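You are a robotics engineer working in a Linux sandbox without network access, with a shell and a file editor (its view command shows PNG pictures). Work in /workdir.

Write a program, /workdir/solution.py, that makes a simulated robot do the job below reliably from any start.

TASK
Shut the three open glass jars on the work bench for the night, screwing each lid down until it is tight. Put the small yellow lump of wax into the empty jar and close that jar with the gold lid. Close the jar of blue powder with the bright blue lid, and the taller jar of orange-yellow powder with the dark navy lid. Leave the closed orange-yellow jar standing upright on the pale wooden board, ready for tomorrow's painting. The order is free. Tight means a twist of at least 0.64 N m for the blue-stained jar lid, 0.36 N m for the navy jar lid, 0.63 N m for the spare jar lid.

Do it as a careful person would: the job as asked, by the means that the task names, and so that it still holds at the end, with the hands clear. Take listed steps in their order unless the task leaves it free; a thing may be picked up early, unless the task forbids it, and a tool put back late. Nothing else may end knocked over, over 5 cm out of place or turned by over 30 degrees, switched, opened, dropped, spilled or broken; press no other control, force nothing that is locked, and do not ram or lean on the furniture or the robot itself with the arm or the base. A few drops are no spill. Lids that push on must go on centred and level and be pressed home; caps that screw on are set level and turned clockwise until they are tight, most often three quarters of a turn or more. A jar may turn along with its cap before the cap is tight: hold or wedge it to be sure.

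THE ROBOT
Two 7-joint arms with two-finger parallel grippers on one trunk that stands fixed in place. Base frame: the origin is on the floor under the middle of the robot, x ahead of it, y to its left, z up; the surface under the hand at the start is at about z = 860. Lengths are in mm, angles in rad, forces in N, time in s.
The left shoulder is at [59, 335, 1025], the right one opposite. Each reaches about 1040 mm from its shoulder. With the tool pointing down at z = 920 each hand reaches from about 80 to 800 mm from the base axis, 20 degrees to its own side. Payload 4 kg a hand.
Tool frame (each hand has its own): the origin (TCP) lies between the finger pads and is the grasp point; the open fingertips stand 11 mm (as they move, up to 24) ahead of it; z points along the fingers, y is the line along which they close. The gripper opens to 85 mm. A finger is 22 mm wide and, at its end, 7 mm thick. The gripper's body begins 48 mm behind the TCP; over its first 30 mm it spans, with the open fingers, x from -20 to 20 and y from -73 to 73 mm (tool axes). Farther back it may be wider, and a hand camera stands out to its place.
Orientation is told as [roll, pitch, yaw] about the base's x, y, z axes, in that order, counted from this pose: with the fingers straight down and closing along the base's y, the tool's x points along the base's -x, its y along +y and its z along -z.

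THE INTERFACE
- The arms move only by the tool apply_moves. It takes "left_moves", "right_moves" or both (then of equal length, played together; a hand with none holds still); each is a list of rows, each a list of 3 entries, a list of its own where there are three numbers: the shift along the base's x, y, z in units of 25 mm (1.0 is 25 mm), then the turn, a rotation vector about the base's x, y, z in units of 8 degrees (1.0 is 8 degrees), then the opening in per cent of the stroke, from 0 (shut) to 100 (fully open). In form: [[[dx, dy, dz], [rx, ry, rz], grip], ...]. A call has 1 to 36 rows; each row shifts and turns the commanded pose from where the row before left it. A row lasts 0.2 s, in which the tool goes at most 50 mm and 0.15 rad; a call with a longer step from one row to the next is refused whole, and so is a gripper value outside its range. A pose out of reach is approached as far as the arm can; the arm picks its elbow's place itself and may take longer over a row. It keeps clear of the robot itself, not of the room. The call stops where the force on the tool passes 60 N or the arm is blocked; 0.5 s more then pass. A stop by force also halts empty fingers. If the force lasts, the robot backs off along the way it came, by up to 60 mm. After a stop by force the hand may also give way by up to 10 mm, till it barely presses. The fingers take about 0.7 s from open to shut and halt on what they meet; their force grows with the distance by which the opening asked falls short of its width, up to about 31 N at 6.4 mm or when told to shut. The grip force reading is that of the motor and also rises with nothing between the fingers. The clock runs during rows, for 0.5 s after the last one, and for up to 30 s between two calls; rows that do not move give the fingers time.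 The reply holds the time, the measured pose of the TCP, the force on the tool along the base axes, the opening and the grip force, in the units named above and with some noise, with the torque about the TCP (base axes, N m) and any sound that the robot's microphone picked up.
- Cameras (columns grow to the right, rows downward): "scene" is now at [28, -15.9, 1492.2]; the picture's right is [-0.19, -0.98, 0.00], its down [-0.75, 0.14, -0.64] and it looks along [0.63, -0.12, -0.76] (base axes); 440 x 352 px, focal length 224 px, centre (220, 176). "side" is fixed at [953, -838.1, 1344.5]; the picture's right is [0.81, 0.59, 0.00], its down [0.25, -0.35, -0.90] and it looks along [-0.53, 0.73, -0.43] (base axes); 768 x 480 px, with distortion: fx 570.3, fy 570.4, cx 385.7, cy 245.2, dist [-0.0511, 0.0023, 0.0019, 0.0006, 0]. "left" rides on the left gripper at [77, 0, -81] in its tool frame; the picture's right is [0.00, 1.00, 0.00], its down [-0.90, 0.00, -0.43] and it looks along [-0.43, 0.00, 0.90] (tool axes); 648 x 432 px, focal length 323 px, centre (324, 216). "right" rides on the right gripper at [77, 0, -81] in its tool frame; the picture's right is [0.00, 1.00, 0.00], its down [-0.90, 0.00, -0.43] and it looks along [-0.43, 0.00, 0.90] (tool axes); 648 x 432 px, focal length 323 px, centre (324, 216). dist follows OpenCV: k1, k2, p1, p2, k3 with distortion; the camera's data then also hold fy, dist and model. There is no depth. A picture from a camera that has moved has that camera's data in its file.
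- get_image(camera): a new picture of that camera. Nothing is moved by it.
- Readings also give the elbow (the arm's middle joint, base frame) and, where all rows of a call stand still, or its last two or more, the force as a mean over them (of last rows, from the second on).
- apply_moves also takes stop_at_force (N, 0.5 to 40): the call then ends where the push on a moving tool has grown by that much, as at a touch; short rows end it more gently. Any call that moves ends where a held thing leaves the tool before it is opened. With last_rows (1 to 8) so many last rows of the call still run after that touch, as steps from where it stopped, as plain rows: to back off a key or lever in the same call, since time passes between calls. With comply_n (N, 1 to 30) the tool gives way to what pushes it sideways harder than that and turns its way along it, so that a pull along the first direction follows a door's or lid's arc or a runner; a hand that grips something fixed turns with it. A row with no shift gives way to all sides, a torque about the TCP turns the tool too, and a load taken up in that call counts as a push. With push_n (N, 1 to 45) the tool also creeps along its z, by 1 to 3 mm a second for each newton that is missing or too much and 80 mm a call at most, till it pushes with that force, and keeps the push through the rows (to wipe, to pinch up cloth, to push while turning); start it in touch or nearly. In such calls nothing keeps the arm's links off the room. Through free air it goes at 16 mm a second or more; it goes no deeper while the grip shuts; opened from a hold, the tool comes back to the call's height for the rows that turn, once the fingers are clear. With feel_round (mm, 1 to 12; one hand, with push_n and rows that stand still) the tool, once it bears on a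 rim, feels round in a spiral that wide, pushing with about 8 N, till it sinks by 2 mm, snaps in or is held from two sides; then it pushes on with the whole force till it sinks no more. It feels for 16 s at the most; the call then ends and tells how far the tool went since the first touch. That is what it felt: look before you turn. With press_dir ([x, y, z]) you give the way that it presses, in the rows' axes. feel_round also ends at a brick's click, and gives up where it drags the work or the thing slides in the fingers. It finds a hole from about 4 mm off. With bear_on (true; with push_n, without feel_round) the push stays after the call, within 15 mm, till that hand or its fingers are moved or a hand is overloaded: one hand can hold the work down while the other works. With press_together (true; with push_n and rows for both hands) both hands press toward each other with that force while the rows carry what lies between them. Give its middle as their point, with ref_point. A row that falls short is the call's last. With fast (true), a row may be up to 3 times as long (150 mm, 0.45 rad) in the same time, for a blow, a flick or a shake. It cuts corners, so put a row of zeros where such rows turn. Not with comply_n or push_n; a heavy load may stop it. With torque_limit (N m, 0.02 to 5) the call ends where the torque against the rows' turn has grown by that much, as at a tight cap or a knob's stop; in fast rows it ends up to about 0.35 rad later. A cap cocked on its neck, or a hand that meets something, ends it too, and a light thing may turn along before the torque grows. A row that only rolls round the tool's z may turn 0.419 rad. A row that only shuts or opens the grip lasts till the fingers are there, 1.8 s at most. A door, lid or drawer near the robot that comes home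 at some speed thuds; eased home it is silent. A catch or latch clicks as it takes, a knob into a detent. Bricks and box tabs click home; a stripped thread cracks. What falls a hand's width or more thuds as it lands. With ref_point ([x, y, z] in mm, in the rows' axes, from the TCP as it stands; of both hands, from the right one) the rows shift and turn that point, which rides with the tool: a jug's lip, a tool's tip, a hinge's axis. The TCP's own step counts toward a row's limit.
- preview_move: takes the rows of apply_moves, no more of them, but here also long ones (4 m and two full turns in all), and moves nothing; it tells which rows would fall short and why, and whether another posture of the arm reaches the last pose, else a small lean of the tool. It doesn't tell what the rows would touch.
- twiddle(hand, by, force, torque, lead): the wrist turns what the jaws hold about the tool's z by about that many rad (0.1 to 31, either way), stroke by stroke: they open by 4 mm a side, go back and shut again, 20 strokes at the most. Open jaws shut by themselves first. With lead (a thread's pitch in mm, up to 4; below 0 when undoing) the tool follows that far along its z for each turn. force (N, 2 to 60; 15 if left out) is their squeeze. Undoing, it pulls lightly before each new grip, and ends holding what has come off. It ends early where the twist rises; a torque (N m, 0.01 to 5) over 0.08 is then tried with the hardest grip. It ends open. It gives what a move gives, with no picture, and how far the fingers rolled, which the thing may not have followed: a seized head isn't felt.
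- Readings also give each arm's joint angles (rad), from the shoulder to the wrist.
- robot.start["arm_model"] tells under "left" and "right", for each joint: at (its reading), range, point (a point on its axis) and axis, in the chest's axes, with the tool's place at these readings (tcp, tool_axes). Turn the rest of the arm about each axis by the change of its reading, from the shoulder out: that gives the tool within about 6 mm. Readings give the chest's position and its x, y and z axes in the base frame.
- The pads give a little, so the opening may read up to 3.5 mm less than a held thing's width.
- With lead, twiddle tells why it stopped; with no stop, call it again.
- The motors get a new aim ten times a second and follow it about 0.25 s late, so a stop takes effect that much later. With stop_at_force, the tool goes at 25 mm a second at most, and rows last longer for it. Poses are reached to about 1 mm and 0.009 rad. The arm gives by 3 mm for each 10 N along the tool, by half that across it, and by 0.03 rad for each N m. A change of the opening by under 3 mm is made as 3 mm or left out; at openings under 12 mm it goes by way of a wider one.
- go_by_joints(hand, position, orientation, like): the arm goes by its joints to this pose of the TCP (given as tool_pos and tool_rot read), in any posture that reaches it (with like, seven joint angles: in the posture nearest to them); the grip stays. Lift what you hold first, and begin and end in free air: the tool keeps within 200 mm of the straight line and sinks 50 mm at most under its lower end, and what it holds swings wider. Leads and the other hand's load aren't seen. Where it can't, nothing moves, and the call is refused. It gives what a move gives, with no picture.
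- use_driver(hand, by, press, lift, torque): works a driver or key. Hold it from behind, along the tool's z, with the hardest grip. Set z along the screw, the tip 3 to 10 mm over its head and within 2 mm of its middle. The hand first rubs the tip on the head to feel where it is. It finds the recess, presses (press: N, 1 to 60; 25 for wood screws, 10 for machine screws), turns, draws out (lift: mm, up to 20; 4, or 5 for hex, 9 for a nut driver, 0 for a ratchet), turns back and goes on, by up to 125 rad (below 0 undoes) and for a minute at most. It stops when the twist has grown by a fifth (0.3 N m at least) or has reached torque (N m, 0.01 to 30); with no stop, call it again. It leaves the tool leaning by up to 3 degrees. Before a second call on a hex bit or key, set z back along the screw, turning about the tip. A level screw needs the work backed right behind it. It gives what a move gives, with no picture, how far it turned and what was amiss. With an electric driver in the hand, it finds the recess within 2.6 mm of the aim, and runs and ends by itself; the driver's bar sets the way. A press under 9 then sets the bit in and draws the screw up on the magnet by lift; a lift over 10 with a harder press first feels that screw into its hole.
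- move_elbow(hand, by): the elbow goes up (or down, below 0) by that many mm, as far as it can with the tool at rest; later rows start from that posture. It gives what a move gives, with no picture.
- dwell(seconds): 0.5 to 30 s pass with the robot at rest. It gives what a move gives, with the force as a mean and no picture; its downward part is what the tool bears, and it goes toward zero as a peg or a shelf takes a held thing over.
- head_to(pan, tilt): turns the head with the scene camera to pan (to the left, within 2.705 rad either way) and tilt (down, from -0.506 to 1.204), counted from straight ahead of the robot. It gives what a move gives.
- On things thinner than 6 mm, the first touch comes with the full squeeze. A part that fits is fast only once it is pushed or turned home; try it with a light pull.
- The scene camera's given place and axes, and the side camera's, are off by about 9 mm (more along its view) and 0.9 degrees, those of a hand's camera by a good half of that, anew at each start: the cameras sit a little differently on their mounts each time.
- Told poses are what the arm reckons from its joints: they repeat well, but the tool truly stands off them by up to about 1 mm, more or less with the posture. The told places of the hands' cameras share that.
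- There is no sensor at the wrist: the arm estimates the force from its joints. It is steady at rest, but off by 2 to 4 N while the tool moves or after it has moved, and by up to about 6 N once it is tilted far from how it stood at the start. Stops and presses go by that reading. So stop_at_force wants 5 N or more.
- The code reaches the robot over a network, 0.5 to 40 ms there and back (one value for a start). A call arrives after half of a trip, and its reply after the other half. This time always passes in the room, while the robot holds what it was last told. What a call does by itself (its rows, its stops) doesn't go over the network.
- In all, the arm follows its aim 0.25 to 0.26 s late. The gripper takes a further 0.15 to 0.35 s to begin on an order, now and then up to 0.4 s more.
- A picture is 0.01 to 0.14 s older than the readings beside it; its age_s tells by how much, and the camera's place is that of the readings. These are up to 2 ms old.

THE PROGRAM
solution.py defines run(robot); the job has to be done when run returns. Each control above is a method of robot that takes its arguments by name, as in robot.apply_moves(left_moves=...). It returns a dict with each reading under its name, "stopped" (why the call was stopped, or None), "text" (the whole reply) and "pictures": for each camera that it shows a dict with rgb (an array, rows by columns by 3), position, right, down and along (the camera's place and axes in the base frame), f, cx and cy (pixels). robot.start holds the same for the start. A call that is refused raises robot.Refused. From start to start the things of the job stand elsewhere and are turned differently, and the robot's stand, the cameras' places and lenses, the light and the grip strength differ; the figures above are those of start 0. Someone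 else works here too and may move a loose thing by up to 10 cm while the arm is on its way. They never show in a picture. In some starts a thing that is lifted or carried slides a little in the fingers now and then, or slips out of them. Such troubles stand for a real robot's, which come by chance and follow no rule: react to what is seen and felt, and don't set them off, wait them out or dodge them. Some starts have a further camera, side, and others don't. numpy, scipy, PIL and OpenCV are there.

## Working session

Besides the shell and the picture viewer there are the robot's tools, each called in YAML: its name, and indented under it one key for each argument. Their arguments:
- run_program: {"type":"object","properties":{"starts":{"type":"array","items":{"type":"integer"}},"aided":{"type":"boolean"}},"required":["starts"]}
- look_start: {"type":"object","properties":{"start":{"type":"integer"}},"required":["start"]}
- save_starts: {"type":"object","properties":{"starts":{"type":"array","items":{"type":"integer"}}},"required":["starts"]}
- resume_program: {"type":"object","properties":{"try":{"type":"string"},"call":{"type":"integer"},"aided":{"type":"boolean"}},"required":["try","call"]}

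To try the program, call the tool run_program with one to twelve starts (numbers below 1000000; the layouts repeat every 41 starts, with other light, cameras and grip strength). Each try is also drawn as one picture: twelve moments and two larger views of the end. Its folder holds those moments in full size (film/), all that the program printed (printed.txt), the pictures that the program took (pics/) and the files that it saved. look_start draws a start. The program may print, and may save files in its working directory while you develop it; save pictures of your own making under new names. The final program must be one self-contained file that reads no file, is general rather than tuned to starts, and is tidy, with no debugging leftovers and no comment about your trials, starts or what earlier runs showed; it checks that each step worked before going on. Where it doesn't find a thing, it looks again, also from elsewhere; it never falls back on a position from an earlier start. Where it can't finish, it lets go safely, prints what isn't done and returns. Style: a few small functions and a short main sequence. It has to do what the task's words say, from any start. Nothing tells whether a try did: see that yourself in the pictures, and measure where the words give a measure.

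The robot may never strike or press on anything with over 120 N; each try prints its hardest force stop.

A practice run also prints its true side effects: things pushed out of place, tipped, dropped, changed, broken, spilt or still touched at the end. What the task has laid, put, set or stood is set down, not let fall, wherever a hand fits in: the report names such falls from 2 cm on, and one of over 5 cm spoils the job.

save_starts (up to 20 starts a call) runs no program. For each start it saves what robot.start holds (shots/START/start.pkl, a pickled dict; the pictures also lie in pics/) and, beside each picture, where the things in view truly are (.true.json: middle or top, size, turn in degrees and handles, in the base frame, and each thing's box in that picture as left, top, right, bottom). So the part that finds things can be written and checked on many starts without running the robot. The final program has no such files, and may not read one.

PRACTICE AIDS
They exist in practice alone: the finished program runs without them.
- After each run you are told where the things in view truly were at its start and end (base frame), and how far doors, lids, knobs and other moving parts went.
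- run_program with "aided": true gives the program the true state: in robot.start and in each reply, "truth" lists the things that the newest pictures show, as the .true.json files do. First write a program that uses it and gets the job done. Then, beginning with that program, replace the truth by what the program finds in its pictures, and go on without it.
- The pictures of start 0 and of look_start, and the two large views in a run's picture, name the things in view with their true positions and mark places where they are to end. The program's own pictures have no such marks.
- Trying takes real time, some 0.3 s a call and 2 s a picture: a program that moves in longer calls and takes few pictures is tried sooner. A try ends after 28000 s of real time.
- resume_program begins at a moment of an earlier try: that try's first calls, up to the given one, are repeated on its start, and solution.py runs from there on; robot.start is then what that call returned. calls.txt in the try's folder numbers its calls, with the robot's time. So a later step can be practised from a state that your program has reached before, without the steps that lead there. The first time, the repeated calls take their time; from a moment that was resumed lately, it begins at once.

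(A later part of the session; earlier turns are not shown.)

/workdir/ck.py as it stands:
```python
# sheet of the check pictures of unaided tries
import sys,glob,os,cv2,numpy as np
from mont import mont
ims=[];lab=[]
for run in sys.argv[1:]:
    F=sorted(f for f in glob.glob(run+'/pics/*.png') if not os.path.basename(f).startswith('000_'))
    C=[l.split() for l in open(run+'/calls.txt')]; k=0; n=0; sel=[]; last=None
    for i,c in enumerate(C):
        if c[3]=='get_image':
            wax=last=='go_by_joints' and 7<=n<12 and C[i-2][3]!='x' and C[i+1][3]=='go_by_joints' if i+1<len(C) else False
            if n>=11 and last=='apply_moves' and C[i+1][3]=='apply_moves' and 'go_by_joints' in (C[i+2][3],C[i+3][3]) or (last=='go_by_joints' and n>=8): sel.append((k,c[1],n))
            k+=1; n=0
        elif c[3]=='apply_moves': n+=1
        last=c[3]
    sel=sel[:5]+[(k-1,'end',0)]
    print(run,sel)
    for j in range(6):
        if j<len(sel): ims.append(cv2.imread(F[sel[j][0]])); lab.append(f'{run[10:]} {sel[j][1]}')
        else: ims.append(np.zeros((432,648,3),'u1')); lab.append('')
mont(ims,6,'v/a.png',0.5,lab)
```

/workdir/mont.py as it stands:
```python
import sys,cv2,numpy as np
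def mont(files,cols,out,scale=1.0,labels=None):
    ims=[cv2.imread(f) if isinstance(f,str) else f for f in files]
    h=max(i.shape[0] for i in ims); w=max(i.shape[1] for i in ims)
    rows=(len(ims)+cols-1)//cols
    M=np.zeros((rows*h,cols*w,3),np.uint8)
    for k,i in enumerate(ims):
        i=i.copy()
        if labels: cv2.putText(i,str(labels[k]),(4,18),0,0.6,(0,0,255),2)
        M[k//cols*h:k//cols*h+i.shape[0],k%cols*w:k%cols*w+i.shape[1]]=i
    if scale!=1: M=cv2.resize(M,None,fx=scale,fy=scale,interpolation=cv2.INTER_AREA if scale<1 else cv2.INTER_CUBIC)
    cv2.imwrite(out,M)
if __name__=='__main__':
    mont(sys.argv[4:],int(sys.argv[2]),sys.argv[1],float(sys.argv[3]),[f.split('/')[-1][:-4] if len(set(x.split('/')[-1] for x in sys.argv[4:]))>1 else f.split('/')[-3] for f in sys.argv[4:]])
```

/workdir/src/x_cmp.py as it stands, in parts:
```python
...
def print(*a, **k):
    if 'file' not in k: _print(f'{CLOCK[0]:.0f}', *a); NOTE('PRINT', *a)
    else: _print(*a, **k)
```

View /workdir/runs/048_start356/film.png

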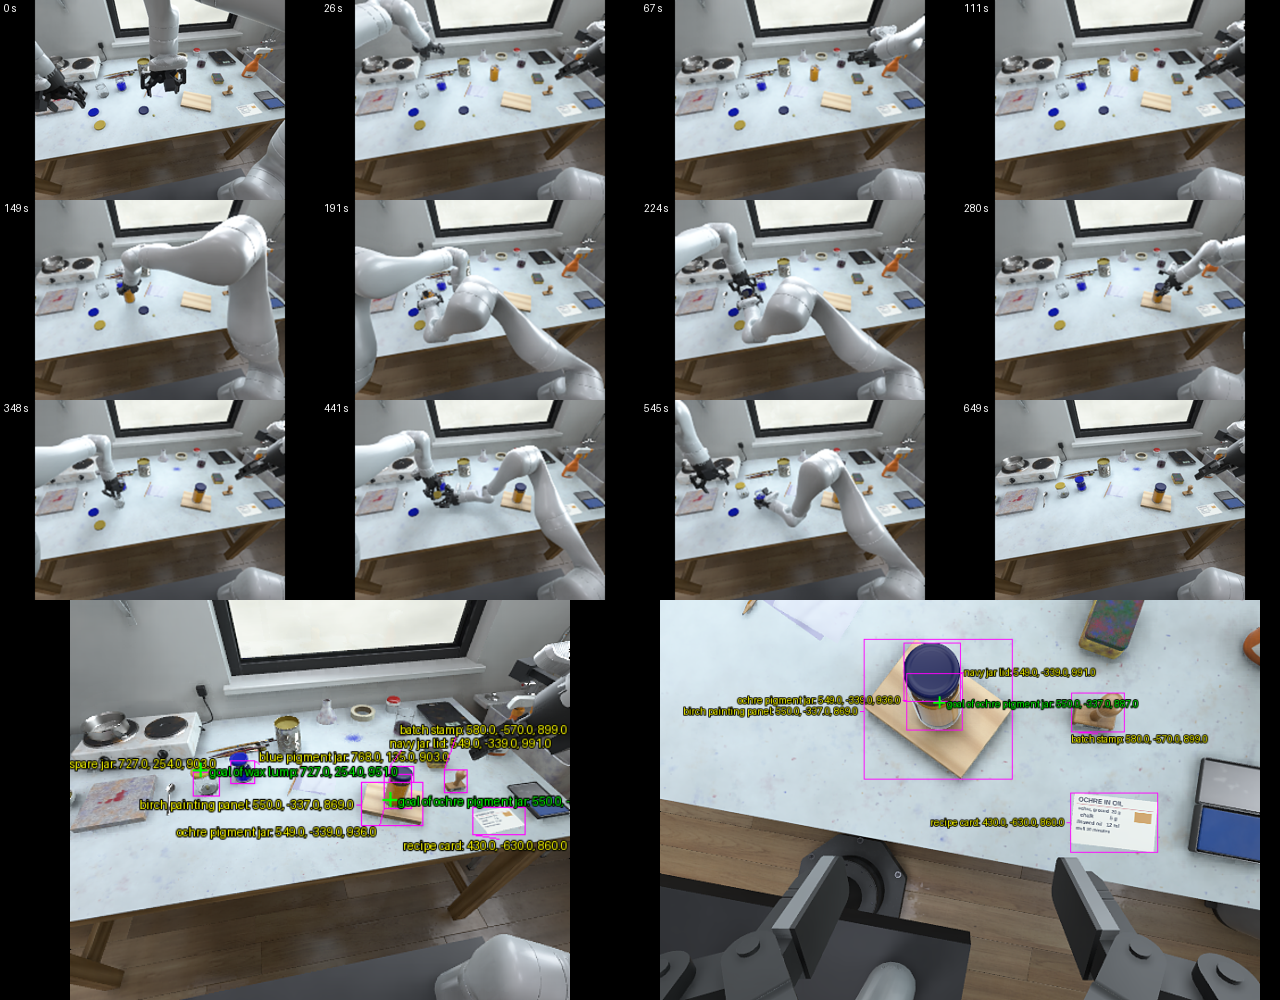

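run_program:
  starts: [400,401,402,403,404,405,406]
  aided: false

```text
start 400: the program ran to its end; ended at 654 s after 419 calls; force stops 0; side effects: none; picture: runs/049_start400/film.png
truly, at the start (base frame, mm): wax lump middle [355.0, -190.0, 865.0], turned -133.0 degrees; spare jar middle [394.0, 0.0, 903.0], turned 63.0 degrees; blue pigment jar middle [605.0, 155.0, 903.0], turned 175.0 degrees; ochre pigment jar middle [736.0, -224.0, 918.0], turned -107.0 degrees; birch painting panel middle [522.0, -374.0, 869.0], turned -7.0 degrees; navy jar lid middle [490.0, 0.0, 865.0], turned -90.0 degrees; spare jar lid middle [430.0, 250.0, 865.0], turned -90.0 degrees; blue-stained jar lid middle [530.0, 300.0, 865.0], turned -90.0 degrees; white tissue middle [647.0, -124.0, 861.0], its own corners [[618.0, -50.0, 861.0], [577.0, -162.0, 860.0], [675.0, -198.0, 860.0], [716.0, -86.0, 862.0]], 100% lying open; lilac tissue middle [649.0, -103.0, 860.0], its own corners [[627.0, -26.0, 860.0], [576.0, -135.0, 860.0], [671.0, -179.0, 860.0], [722.0, -71.0, 860.0]], 100% lying open
truly, at the end (base frame, mm): wax lump middle [398.0, 18.0, 869.0], turned 107.0 degrees; spare jar middle [392.0, 0.0, 903.0], turned 48.0 degrees; blue pigment jar middle [606.0, 155.0, 903.0], turned 175.0 degrees; ochre pigment jar middle [525.0, -378.0, 936.0], turned -114.0 degrees; birch painting panel middle [522.0, -374.0, 869.0], turned -7.0 degrees; navy jar lid middle [525.0, -378.0, 991.0], turned 156.0 degrees; batch stamp middle [530.0, -570.0, 899.0], turned -90.0 degrees; recipe card middle [380.0, -630.0, 860.0], its own corners [[338.0, -569.0, 860.0], [346.0, -696.0, 860.0], [422.0, -691.0, 860.0], [413.0, -564.0, 860.0]], 100%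 lying open; blue-stained jar lid middle [606.0, 155.0, 943.0], turned 165.0 degrees; weighing dish middle [450.0, 690.0, 875.0], turned -90.0 degrees
truly, parts that move: right hot plate heat dial turns from 210 (shut) to 0 (open) degrees: 210 at the start, 210 to 210 on the way, 210 at the end
The navy lid is tight: 0.84 N m felt, 0.36 N m wanted.
The gold lid is tight: 0.80 N m felt, 0.63 N m wanted.
The bright blue lid is tight: 0.87 N m felt, 0.64 N m wanted.

start 401: the program ran to its end; ended at 709 s after 384 calls; force stops 0; side effects: none; picture: runs/049_start401/film.png
truly, at the start (base frame, mm): wax lump middle [281.0, 20.0, 865.0], turned 81.0 degrees; spare jar middle [410.0, 93.0, 903.0], turned -17.0 degrees; blue pigment jar middle [716.0, 229.0, 903.0], turned -88.0 degrees; ochre pigment jar middle [630.0, 93.0, 918.0], turned 76.0 degrees; birch painting panel middle [442.0, -474.0, 869.0], turned 90.0 degrees; navy jar lid middle [440.0, -50.0, 865.0], turned -90.0 degrees; spare jar lid middle [380.0, 200.0, 865.0], turned -90.0 degrees; blue-stained jar lid middle [480.0, 250.0, 865.0], turned -90.0 degrees; lilac tissue middle [599.0, -153.0, 860.0], its own corners [[577.0, -76.0, 860.0], [526.0, -185.0, 860.0], [621.0, -229.0, 860.0], [672.0, -121.0, 860.0]], 100% lying open; white tissue middle [597.0, -174.0, 861.0], its own corners [[568.0, -100.0, 861.0], [527.0, -212.0, 860.0], [625.0, -248.0, 860.0], [666.0, -136.0, 862.0]], 100% lying open; pencil middle [621.0, -92.0, 863.0], turned 157.0 degrees
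truly, at the end (base frame, mm): wax lump middle [408.0, 100.0, 870.0], turned 114.0 degrees; spare jar middle [410.0, 91.0, 903.0], turned -20.0 degrees; blue pigment jar middle [718.0, 230.0, 903.0], turned -102.0 degrees; ochre pigment jar middle [439.0, -472.0, 936.0], turned 81.0 degrees; birch painting panel middle [442.0, -474.0, 869.0], turned 90.0 degrees; navy jar lid middle [439.0, -472.0, 991.0], turned -161.0 degrees; batch stamp middle [480.0, -620.0, 899.0], turned -90.0 degrees; spare jar lid middle [410.0, 91.0, 943.0], turned 179.0 degrees; weighing dish middle [400.0, 640.0, 875.0], turned -90.0 degrees; granite grinding slab middle [615.0, 485.0, 870.0], turned -87.0 degrees; pigment spoon middle [600.0, 325.0, 867.0], turned 5.0 degrees; porcelain muller middle [535.0, 660.0, 911.0], turned -90.0 degrees; recipe card middle [330.0, -680.0, 860.0], its own corners [[288.0, -619.0, 860.0], [296.0, -746.0, 860.0], [372.0, -741.0, 860.0], [363.0, -614.0, 860.0]], 100% lying open
truly, parts that move: right hot plate heat dial turns from 210 (shut) to 0 (open) degrees: 210 at the start, 210 to 210 on the way, 210 at the end; left hot plate heat dial turns from 210 (shut) to 0 (open) degrees: 210 at the start, 210 to 210 on the way, 210 at the end
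The navy lid is tight: 0.94 N m felt, 0.36 N m wanted.
The gold lid is tight: 1.21 N m felt, 0.63 N m wanted.
While trying to close the blue jar: the blue jar slid down in the fingers.
The bright blue lid is tight: 1.27 N m felt, 0.64 N m wanted.

start 402: the program ran to its end; ended at 928 s after 451 calls; force stops 0; side effects: none; picture: runs/049_start402/film.png
truly, at the start (base frame, mm): wax lump middle [251.0, -110.0, 865.0], turned 80.0 degrees; spare jar middle [471.0, 181.0, 903.0], turned -143.0 degrees; blue pigment jar middle [563.0, 75.0, 903.0], turned -99.0 degrees; ochre pigment jar middle [876.0, -174.0, 918.0], turned -59.0 degrees; birch painting panel middle [446.0, -396.0, 869.0], turned 32.0 degrees; navy jar lid middle [440.0, 0.0, 865.0], turned -90.0 degrees; spare jar lid middle [380.0, 250.0, 865.0], turned -90.0 degrees; blue-stained jar lid middle [480.0, 300.0, 865.0], turned -90.0 degrees; white tissue middle [597.0, -124.0, 861.0], its own corners [[568.0, -50.0, 861.0], [527.0, -162.0, 860.0], [625.0, -198.0, 860.0], [666.0, -86.0, 862.0]], 100% lying open; lilac tissue middle [599.0, -103.0, 860.0], its own corners [[577.0, -26.0, 860.0], [526.0, -135.0, 860.0], [621.0, -179.0, 860.0], [672.0, -71.0, 860.0]], 100% lying open; pencil middle [621.0, -42.0, 863.0], turned 157.0 degrees
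truly, at the end (base frame, mm): wax lump middle [375.0, 179.0, 870.0], turned 72.0 degrees; spare jar middle [378.0, 171.0, 903.0], turned -146.0 degrees; blue pigment jar middle [563.0, 76.0, 903.0], turned -99.0 degrees; ochre pigment jar middle [448.0, -395.0, 936.0], turned -63.0 degrees; birch painting panel middle [446.0, -396.0, 869.0], turned 32.0 degrees; navy jar lid middle [448.0, -395.0, 991.0], turned 178.0 degrees; spare jar lid middle [378.0, 171.0, 943.0], turned -151.0 degrees; batch stamp middle [480.0, -570.0, 899.0], turned -90.0 degrees; recipe card middle [330.0, -630.0, 860.0], its own corners [[288.0, -569.0, 860.0], [296.0, -696.0, 860.0], [372.0, -691.0, 860.0], [363.0, -564.0, 860.0]], 100% lying open; pigment spoon middle [600.0, 375.0, 867.0], turned 5.0 degrees; granite grinding slab middle [615.0, 535.0, 870.0], turned -87.0 degrees; weighing dish middle [400.0, 690.0, 875.0], turned -90.0 degrees; sponge middle [630.0, -570.0, 876.0]
truly, parts that move: right hot plate heat dial turns from 210 (shut) to 0 (open) degrees: 210 at the start, 210 to 210 on the way, 210 at the end; left hot plate heat dial turns from 210 (shut) to 0 (open) degrees: 210 at the start, 210 to 210 on the way, 210 at the end
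While trying to close the orange-yellow jar: the orange-yellow jar slid down in the fingers.
The navy lid is tight: 1.05 N m felt, 0.36 N m wanted.
While trying to stand the orange-yellow jar on the board: the orange-yellow jar slid down in the fingers.
While trying to put the wax into the empty jar: the empty jar has been moved.
The gold lid is tight: 1.13 N m felt, 0.63 N m wanted.
The bright blue lid is tight: 1.29 N m felt, 0.64 N m wanted.

start 403: the program ran to its end; ended at 592 s after 367 calls; force stops 0; side effects: none; picture: runs/049_start403/film.png
truly, at the start (base frame, mm): wax lump middle [505.0, -12.0, 865.0], turned 58.0 degrees; spare jar middle [276.0, 7.0, 903.0], turned 51.0 degrees; blue pigment jar middle [653.0, 166.0, 903.0], turned 31.0 degrees; ochre pigment jar middle [521.0, -188.0, 918.0], turned 88.0 degrees; birch painting panel middle [691.0, -458.0, 869.0], turned 78.0 degrees; spare jar lid middle [380.0, 200.0, 865.0], turned -90.0 degrees; navy jar lid middle [440.0, -50.0, 865.0], turned -90.0 degrees; blue-stained jar lid middle [480.0, 250.0, 865.0], turned -90.0 degrees; white tissue middle [597.0, -174.0, 861.0], its own corners [[568.0, -100.0, 861.0], [527.0, -212.0, 860.0], [625.0, -248.0, 860.0], [666.0, -136.0, 862.0]], 100% lying open; lilac tissue middle [599.0, -153.0, 860.0], its own corners [[577.0, -76.0, 860.0], [526.0, -184.0, 860.0], [621.0, -229.0, 860.0], [672.0, -121.0, 860.0]], 100% lying open; pencil middle [621.0, -92.0, 863.0], turned 157.0 degrees
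truly, at the end (base frame, mm): wax lump middle [296.0, 15.0, 870.0], turned 156.0 degrees; spare jar middle [275.0, 6.0, 903.0], turned 48.0 degrees; blue pigment jar middle [653.0, 166.0, 903.0], turned 30.0 degrees; ochre pigment jar middle [691.0, -460.0, 936.0], turned 85.0 degrees; birch painting panel middle [691.0, -458.0, 869.0], turned 78.0 degrees; navy jar lid middle [691.0, -460.0, 991.0], turned 177.0 degrees; batch stamp middle [480.0, -620.0, 899.0], turned -90.0 degrees; weighing dish middle [400.0, 640.0, 875.0], turned -90.0 degrees; granite grinding slab middle [615.0, 485.0, 870.0], turned -87.0 degrees; pigment spoon middle [600.0, 325.0, 867.0], turned 5.0 degrees; porcelain muller middle [535.0, 660.0, 911.0], turned -90.0 degrees; recipe card middle [330.0, -680.0, 860.0], its own corners [[288.0, -619.0, 860.0], [297.0, -746.0, 860.0], [372.0, -741.0, 860.0], [363.0, -614.0, 860.0]], 100% lying open; blue-stained jar lid middle [653.0, 166.0, 943.0], turned 179.0 degrees
truly, parts that move: left hot plate heat dial turns from 210 (shut) to 0 (open) degrees: 210 at the start, 210 to 210 on the way, 210 at the end; right hot plate heat dial turns from 210 (shut) to 0 (open) degrees: 210 at the start, 210 to 210 on the way, 210 at the end; timer dial turns from 0 (shut) to 355 (open) degrees: 0 at the start, 0 to 0 on the way, 0 at the end
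The navy lid is tight: 0.77 N m felt, 0.36 N m wanted.
The gold lid is tight: 1.20 N m felt, 0.63 N m wanted.
The bright blue lid is tight: 1.26 N m felt, 0.64 N m wanted.

start 404: the program ran to its end; ended at 673 s after 409 calls; force stops 0; side effects: none; picture: runs/049_start404/film.png
truly, at the start (base frame, mm): wax lump middle [463.0, -161.0, 865.0], turned -151.0 degrees; spare jar middle [613.0, 209.0, 903.0], turned -168.0 degrees; blue pigment jar middle [711.0, 160.0, 903.0], turned -82.0 degrees; ochre pigment jar middle [588.0, 55.0, 918.0], turned -59.0 degrees; birch painting panel middle [647.0, -356.0, 869.0], turned 93.0 degrees; spare jar lid middle [430.0, 200.0, 865.0], turned -90.0 degrees; blue-stained jar lid middle [530.0, 250.0, 865.0], turned -90.0 degrees; navy jar lid middle [490.0, -50.0, 865.0], turned -90.0 degrees; pigment spoon middle [650.0, 325.0, 867.0], turned 5.0 degrees; lilac tissue middle [649.0, -153.0, 860.0], its own corners [[627.0, -76.0, 860.0], [576.0, -184.0, 860.0], [671.0, -229.0, 860.0], [722.0, -121.0, 860.0]], 100% lying open; white tissue middle [647.0, -174.0, 861.0], its own corners [[618.0, -100.0, 861.0], [577.0, -212.0, 860.0], [675.0, -248.0, 860.0], [716.0, -136.0, 862.0]], 100% lying open; pencil middle [671.0, -92.0, 863.0], turned 157.0 degrees
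truly, at the end (base frame, mm): wax lump middle [611.0, 207.0, 870.0], turned -160.0 degrees; spare jar middle [615.0, 209.0, 903.0], turned -171.0 degrees; blue pigment jar middle [710.0, 161.0, 903.0], turned -88.0 degrees; ochre pigment jar middle [647.0, -361.0, 936.0], turned -58.0 degrees; birch painting panel middle [647.0, -356.0, 869.0], turned 93.0 degrees; navy jar lid middle [647.0, -361.0, 991.0], turned 171.0 degrees; spare jar lid middle [615.0, 209.0, 943.0], turned 176.0 degrees; batch stamp middle [530.0, -620.0, 899.0], turned -90.0 degrees; weighing dish middle [450.0, 640.0, 875.0], turned -90.0 degrees; recipe card middle [380.0, -680.0, 860.0], its own corners [[338.0, -619.0, 860.0], [347.0, -746.0, 860.0], [422.0, -741.0, 860.0], [413.0, -614.0, 860.0]], 100% lying open
truly, parts that move: right hot plate heat dial turns from 210 (shut) to 0 (open) degrees: 210 at the start, 210 to 210 on the way, 210 at the end; left hot plate heat dial turns from 210 (shut) to 0 (open) degrees: 210 at the start, 210 to 210 on the way, 210 at the end
The navy lid is tight: 1.01 N m felt, 0.36 N m wanted.
The gold lid is tight: 1.02 N m felt, 0.63 N m wanted.
The bright blue lid is tight: 0.84 N m felt, 0.64 N m wanted.

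start 405: the program ran to its end; ended at 797 s after 439 calls; force stops 0; side effects: none; picture: runs/049_start405/film.png
truly, at the start (base frame, mm): wax lump middle [211.0, 20.0, 865.0], turned -22.0 degrees; spare jar middle [220.0, 133.0, 903.0], turned 173.0 degrees; blue pigment jar middle [870.0, 162.0, 903.0], turned -132.0 degrees; ochre pigment jar middle [462.0, 191.0, 918.0], turned 131.0 degrees; birch painting panel middle [520.0, -278.0, 869.0], turned -126.0 degrees; dried dye root middle [453.0, 188.0, 951.0], turned 81.0 degrees; blue-stained jar lid middle [380.0, 350.0, 865.0], turned -90.0 degrees; pigment spoon middle [500.0, 425.0, 867.0], turned 5.0 degrees; spare jar lid middle [280.0, 300.0, 865.0], turned -90.0 degrees; lilac tissue middle [499.0, -53.0, 860.0], its own corners [[477.0, 24.0, 860.0], [426.0, -85.0, 860.0], [521.0, -129.0, 860.0], [572.0, -21.0, 860.0]], 100% lying open; pencil middle [521.0, 8.0, 863.0], turned 157.0 degrees; white tissue middle [497.0, -74.0, 861.0], its own corners [[468.0, 0.0, 861.0], [427.0, -112.0, 860.0], [525.0, -148.0, 860.0], [566.0, -36.0, 862.0]], 100% lying open; navy jar lid middle [340.0, 50.0, 865.0], turned -90.0 degrees; granite grinding slab middle [515.0, 585.0, 870.0], turned -87.0 degrees; tin of yellow wax middle [711.0, 8.0, 918.0], turned -90.0 degrees; right hot plate heat dial middle [699.0, 475.0, 903.0], turned to 210.0 degrees (shut 210.0, open 0.0)
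truly, at the end (base frame, mm): wax lump middle [259.0, 209.0, 870.0], turned -2.0 degrees; spare jar middle [272.0, 210.0, 903.0], turned 172.0 degrees; blue pigment jar middle [871.0, 162.0, 903.0], turned -136.0 degrees; ochre pigment jar middle [523.0, -276.0, 936.0], turned 130.0 degrees; birch painting panel middle [520.0, -278.0, 869.0], turned -126.0 degrees; navy jar lid middle [523.0, -276.0, 991.0], turned -179.0 degrees; spare jar lid middle [272.0, 210.0, 943.0], turned -174.0 degrees; batch stamp middle [380.0, -520.0, 899.0], turned -90.0 degrees; pigment spoon middle [500.0, 425.0, 867.0], turned 5.0 degrees; sponge middle [530.0, -520.0, 876.0]; granite grinding slab middle [515.0, 585.0, 870.0], turned -87.0 degrees; recipe card middle [230.0, -580.0, 860.0], its own corners [[188.0, -519.0, 860.0], [196.0, -646.0, 860.0], [272.0, -641.0, 860.0], [263.0, -514.0, 860.0]], 100% lying open; right hot plate heat dial middle [699.0, 475.0, 903.0], turned to 210.0 degrees (shut 210.0, open 0.0)
truly, parts that move: right hot plate heat dial turns from 210 (shut) to 0 (open) degrees: 210 at the start, 210 to 210 on the way, 210 at the end; paint cleaner spray trigger turns from 0 (shut) to 20 (open) degrees: -0 at the start, -0 to -0 on the way, -0 at the end
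The navy lid is tight: 1.07 N m felt, 0.36 N m wanted.
While trying to put the wax into the empty jar: the empty jar has been moved.
The gold lid is tight: 1.11 N m felt, 0.63 N m wanted.
The bright blue lid is tight: 1.17 N m felt, 0.64 N m wanted.

start 406: the program ran to its end; ended at 607 s after 335 calls; force stops 0; side effects: none; picture: runs/049_start406/film.png
truly, at the start (base frame, mm): wax lump middle [522.0, -321.0, 865.0], turned -142.0 degrees; spare jar middle [357.0, 33.0, 903.0], turned -83.0 degrees; blue pigment jar middle [643.0, 280.0, 903.0], turned -146.0 degrees; ochre pigment jar middle [838.0, -183.0, 918.0], turned -20.0 degrees; birch painting panel middle [684.0, -286.0, 869.0], turned -180.0 degrees; navy jar lid middle [440.0, 0.0, 865.0], turned -90.0 degrees; spare jar lid middle [380.0, 250.0, 865.0], turned -90.0 degrees; white tissue middle [597.0, -124.0, 861.0], its own corners [[568.0, -50.0, 861.0], [527.0, -162.0, 860.0], [625.0, -198.0, 860.0], [666.0, -86.0, 862.0]], 100% lying open; lilac tissue middle [599.0, -103.0, 860.0], its own corners [[577.0, -26.0, 860.0], [526.0, -135.0, 860.0], [621.0, -179.0, 860.0], [672.0, -71.0, 860.0]], 100% lying open; pencil middle [621.0, -42.0, 863.0], turned 157.0 degrees; blue-stained jar lid middle [480.0, 300.0, 865.0], turned -90.0 degrees
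truly, at the end (base frame, mm): wax lump middle [351.0, 48.0, 869.0], turned 162.0 degrees; spare jar middle [357.0, 33.0, 903.0], turned -85.0 degrees; blue pigment jar middle [641.0, 279.0, 903.0], turned -145.0 degrees; ochre pigment jar middle [686.0, -288.0, 936.0], turned -15.0 degrees; birch painting panel middle [684.0, -286.0, 869.0], turned -180.0 degrees; batch stamp middle [480.0, -570.0, 899.0], turned -90.0 degrees; blue-stained jar lid middle [641.0, 279.0, 943.0], turned 179.0 degrees; navy jar lid middle [686.0, -288.0, 991.0], turned -104.0 degrees; recipe card middle [330.0, -630.0, 860.0], its own corners [[288.0, -569.0, 860.0], [296.0, -696.0, 860.0], [372.0, -691.0, 860.0], [363.0, -564.0, 860.0]], 100% lying open; pigment spoon middle [600.0, 375.0, 867.0], turned 5.0 degrees; granite grinding slab middle [615.0, 535.0, 870.0], turned -87.0 degrees; weighing dish middle [400.0, 690.0, 875.0], turned -90.0 degrees; spare jar lid middle [357.0, 33.0, 943.0], turned -175.0 degrees; sponge middle [630.0, -570.0, 876.0]
truly, parts that move: right hot plate heat dial turns from 210 (shut) to 0 (open) degrees: 210 at the start, 210 to 210 on the way, 210 at the end; left hot plate heat dial turns from 210 (shut) to 0 (open) degrees: 210 at the start, 210 to 210 on the way, 210 at the end
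The navy lid is tight: 0.83 N m felt, 0.36 N m wanted.
The gold lid is tight: 1.42 N m felt, 0.63 N m wanted.
The bright blue lid is tight: 1.18 N m felt, 0.64 N m wanted.
```

```bash
cd /workdir && python - <<'E'
import glob,cv2,numpy as np
from mont import mont
ims=[];lab=[]
for r in sorted(glob.glob('runs/049_start*')):
    F=sorted(glob.glob(r+'/film/*.png'))
    for f in (F[0],F[-1]):
        im=cv2.imread(f); print(f,im.shape)
        h,w=im.shape[:2]
        im=im[int(.15*h):int(.78*h)]
        ims.append(cv2.resize(im,(880,440),interpolation=cv2.INTER_CUBIC)); lab.append(r[10:]+' '+f.split('_')[-1])
ends=ims[1::2]; labs=lab[1::2]
mont(ends+[np.zeros_like(ends[0])],2,'v/b.png',1.0,labs+[''])
E
python ck.py runs/049_start*
```

```text
runs/049_start400/film/00_0s.png (400, 640, 3)
runs/049_start400/film/11_654s.png (400, 640, 3)
runs/049_start401/film/00_0s.png (400, 640, 3)
runs/049_start401/film/11_709s.png (400, 640, 3)
runs/049_start402/film/00_0s.png (400, 640, 3)
runs/049_start402/film/11_928s.png (400, 640, 3)
runs/049_start403/film/00_0s.png (400, 640, 3)
runs/049_start403/film/11_592s.png (400, 640, 3)
runs/049_start404/film/00_0s.png (400, 640, 3)
runs/049_start404/film/11_673s.png (400, 640, 3)
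runs/049_start405/film/00_0s.png (400, 640, 3)
runs/049_start405/film/11_797s.png (400, 640, 3)
runs/049_start406/film/00_0s.png (400, 640, 3)
runs/049_start406/film/11_607s.png (400, 640, 3)
runs/049_start400 [(67, '379.6', 9), (106, 'end', 0)]
runs/049_start401 [(58, '309.3', 9), (75, '449.8', 8), (114, 'end', 0)]
runs/049_start402 [(18, '147.6', 8), (116, '743.0', 9), (142, 'end', 0)]
runs/049_start403 [(62, '354.5', 9), (99, 'end', 0)]
runs/049_start404 [(58, '356.8', 9), (106, 'end', 0)]
runs/049_start405 [(77, '483.6', 9), (128, 'end', 0)]
runs/049_start406 [(56, '377.3', 9), (89, 'end', 0)]
```

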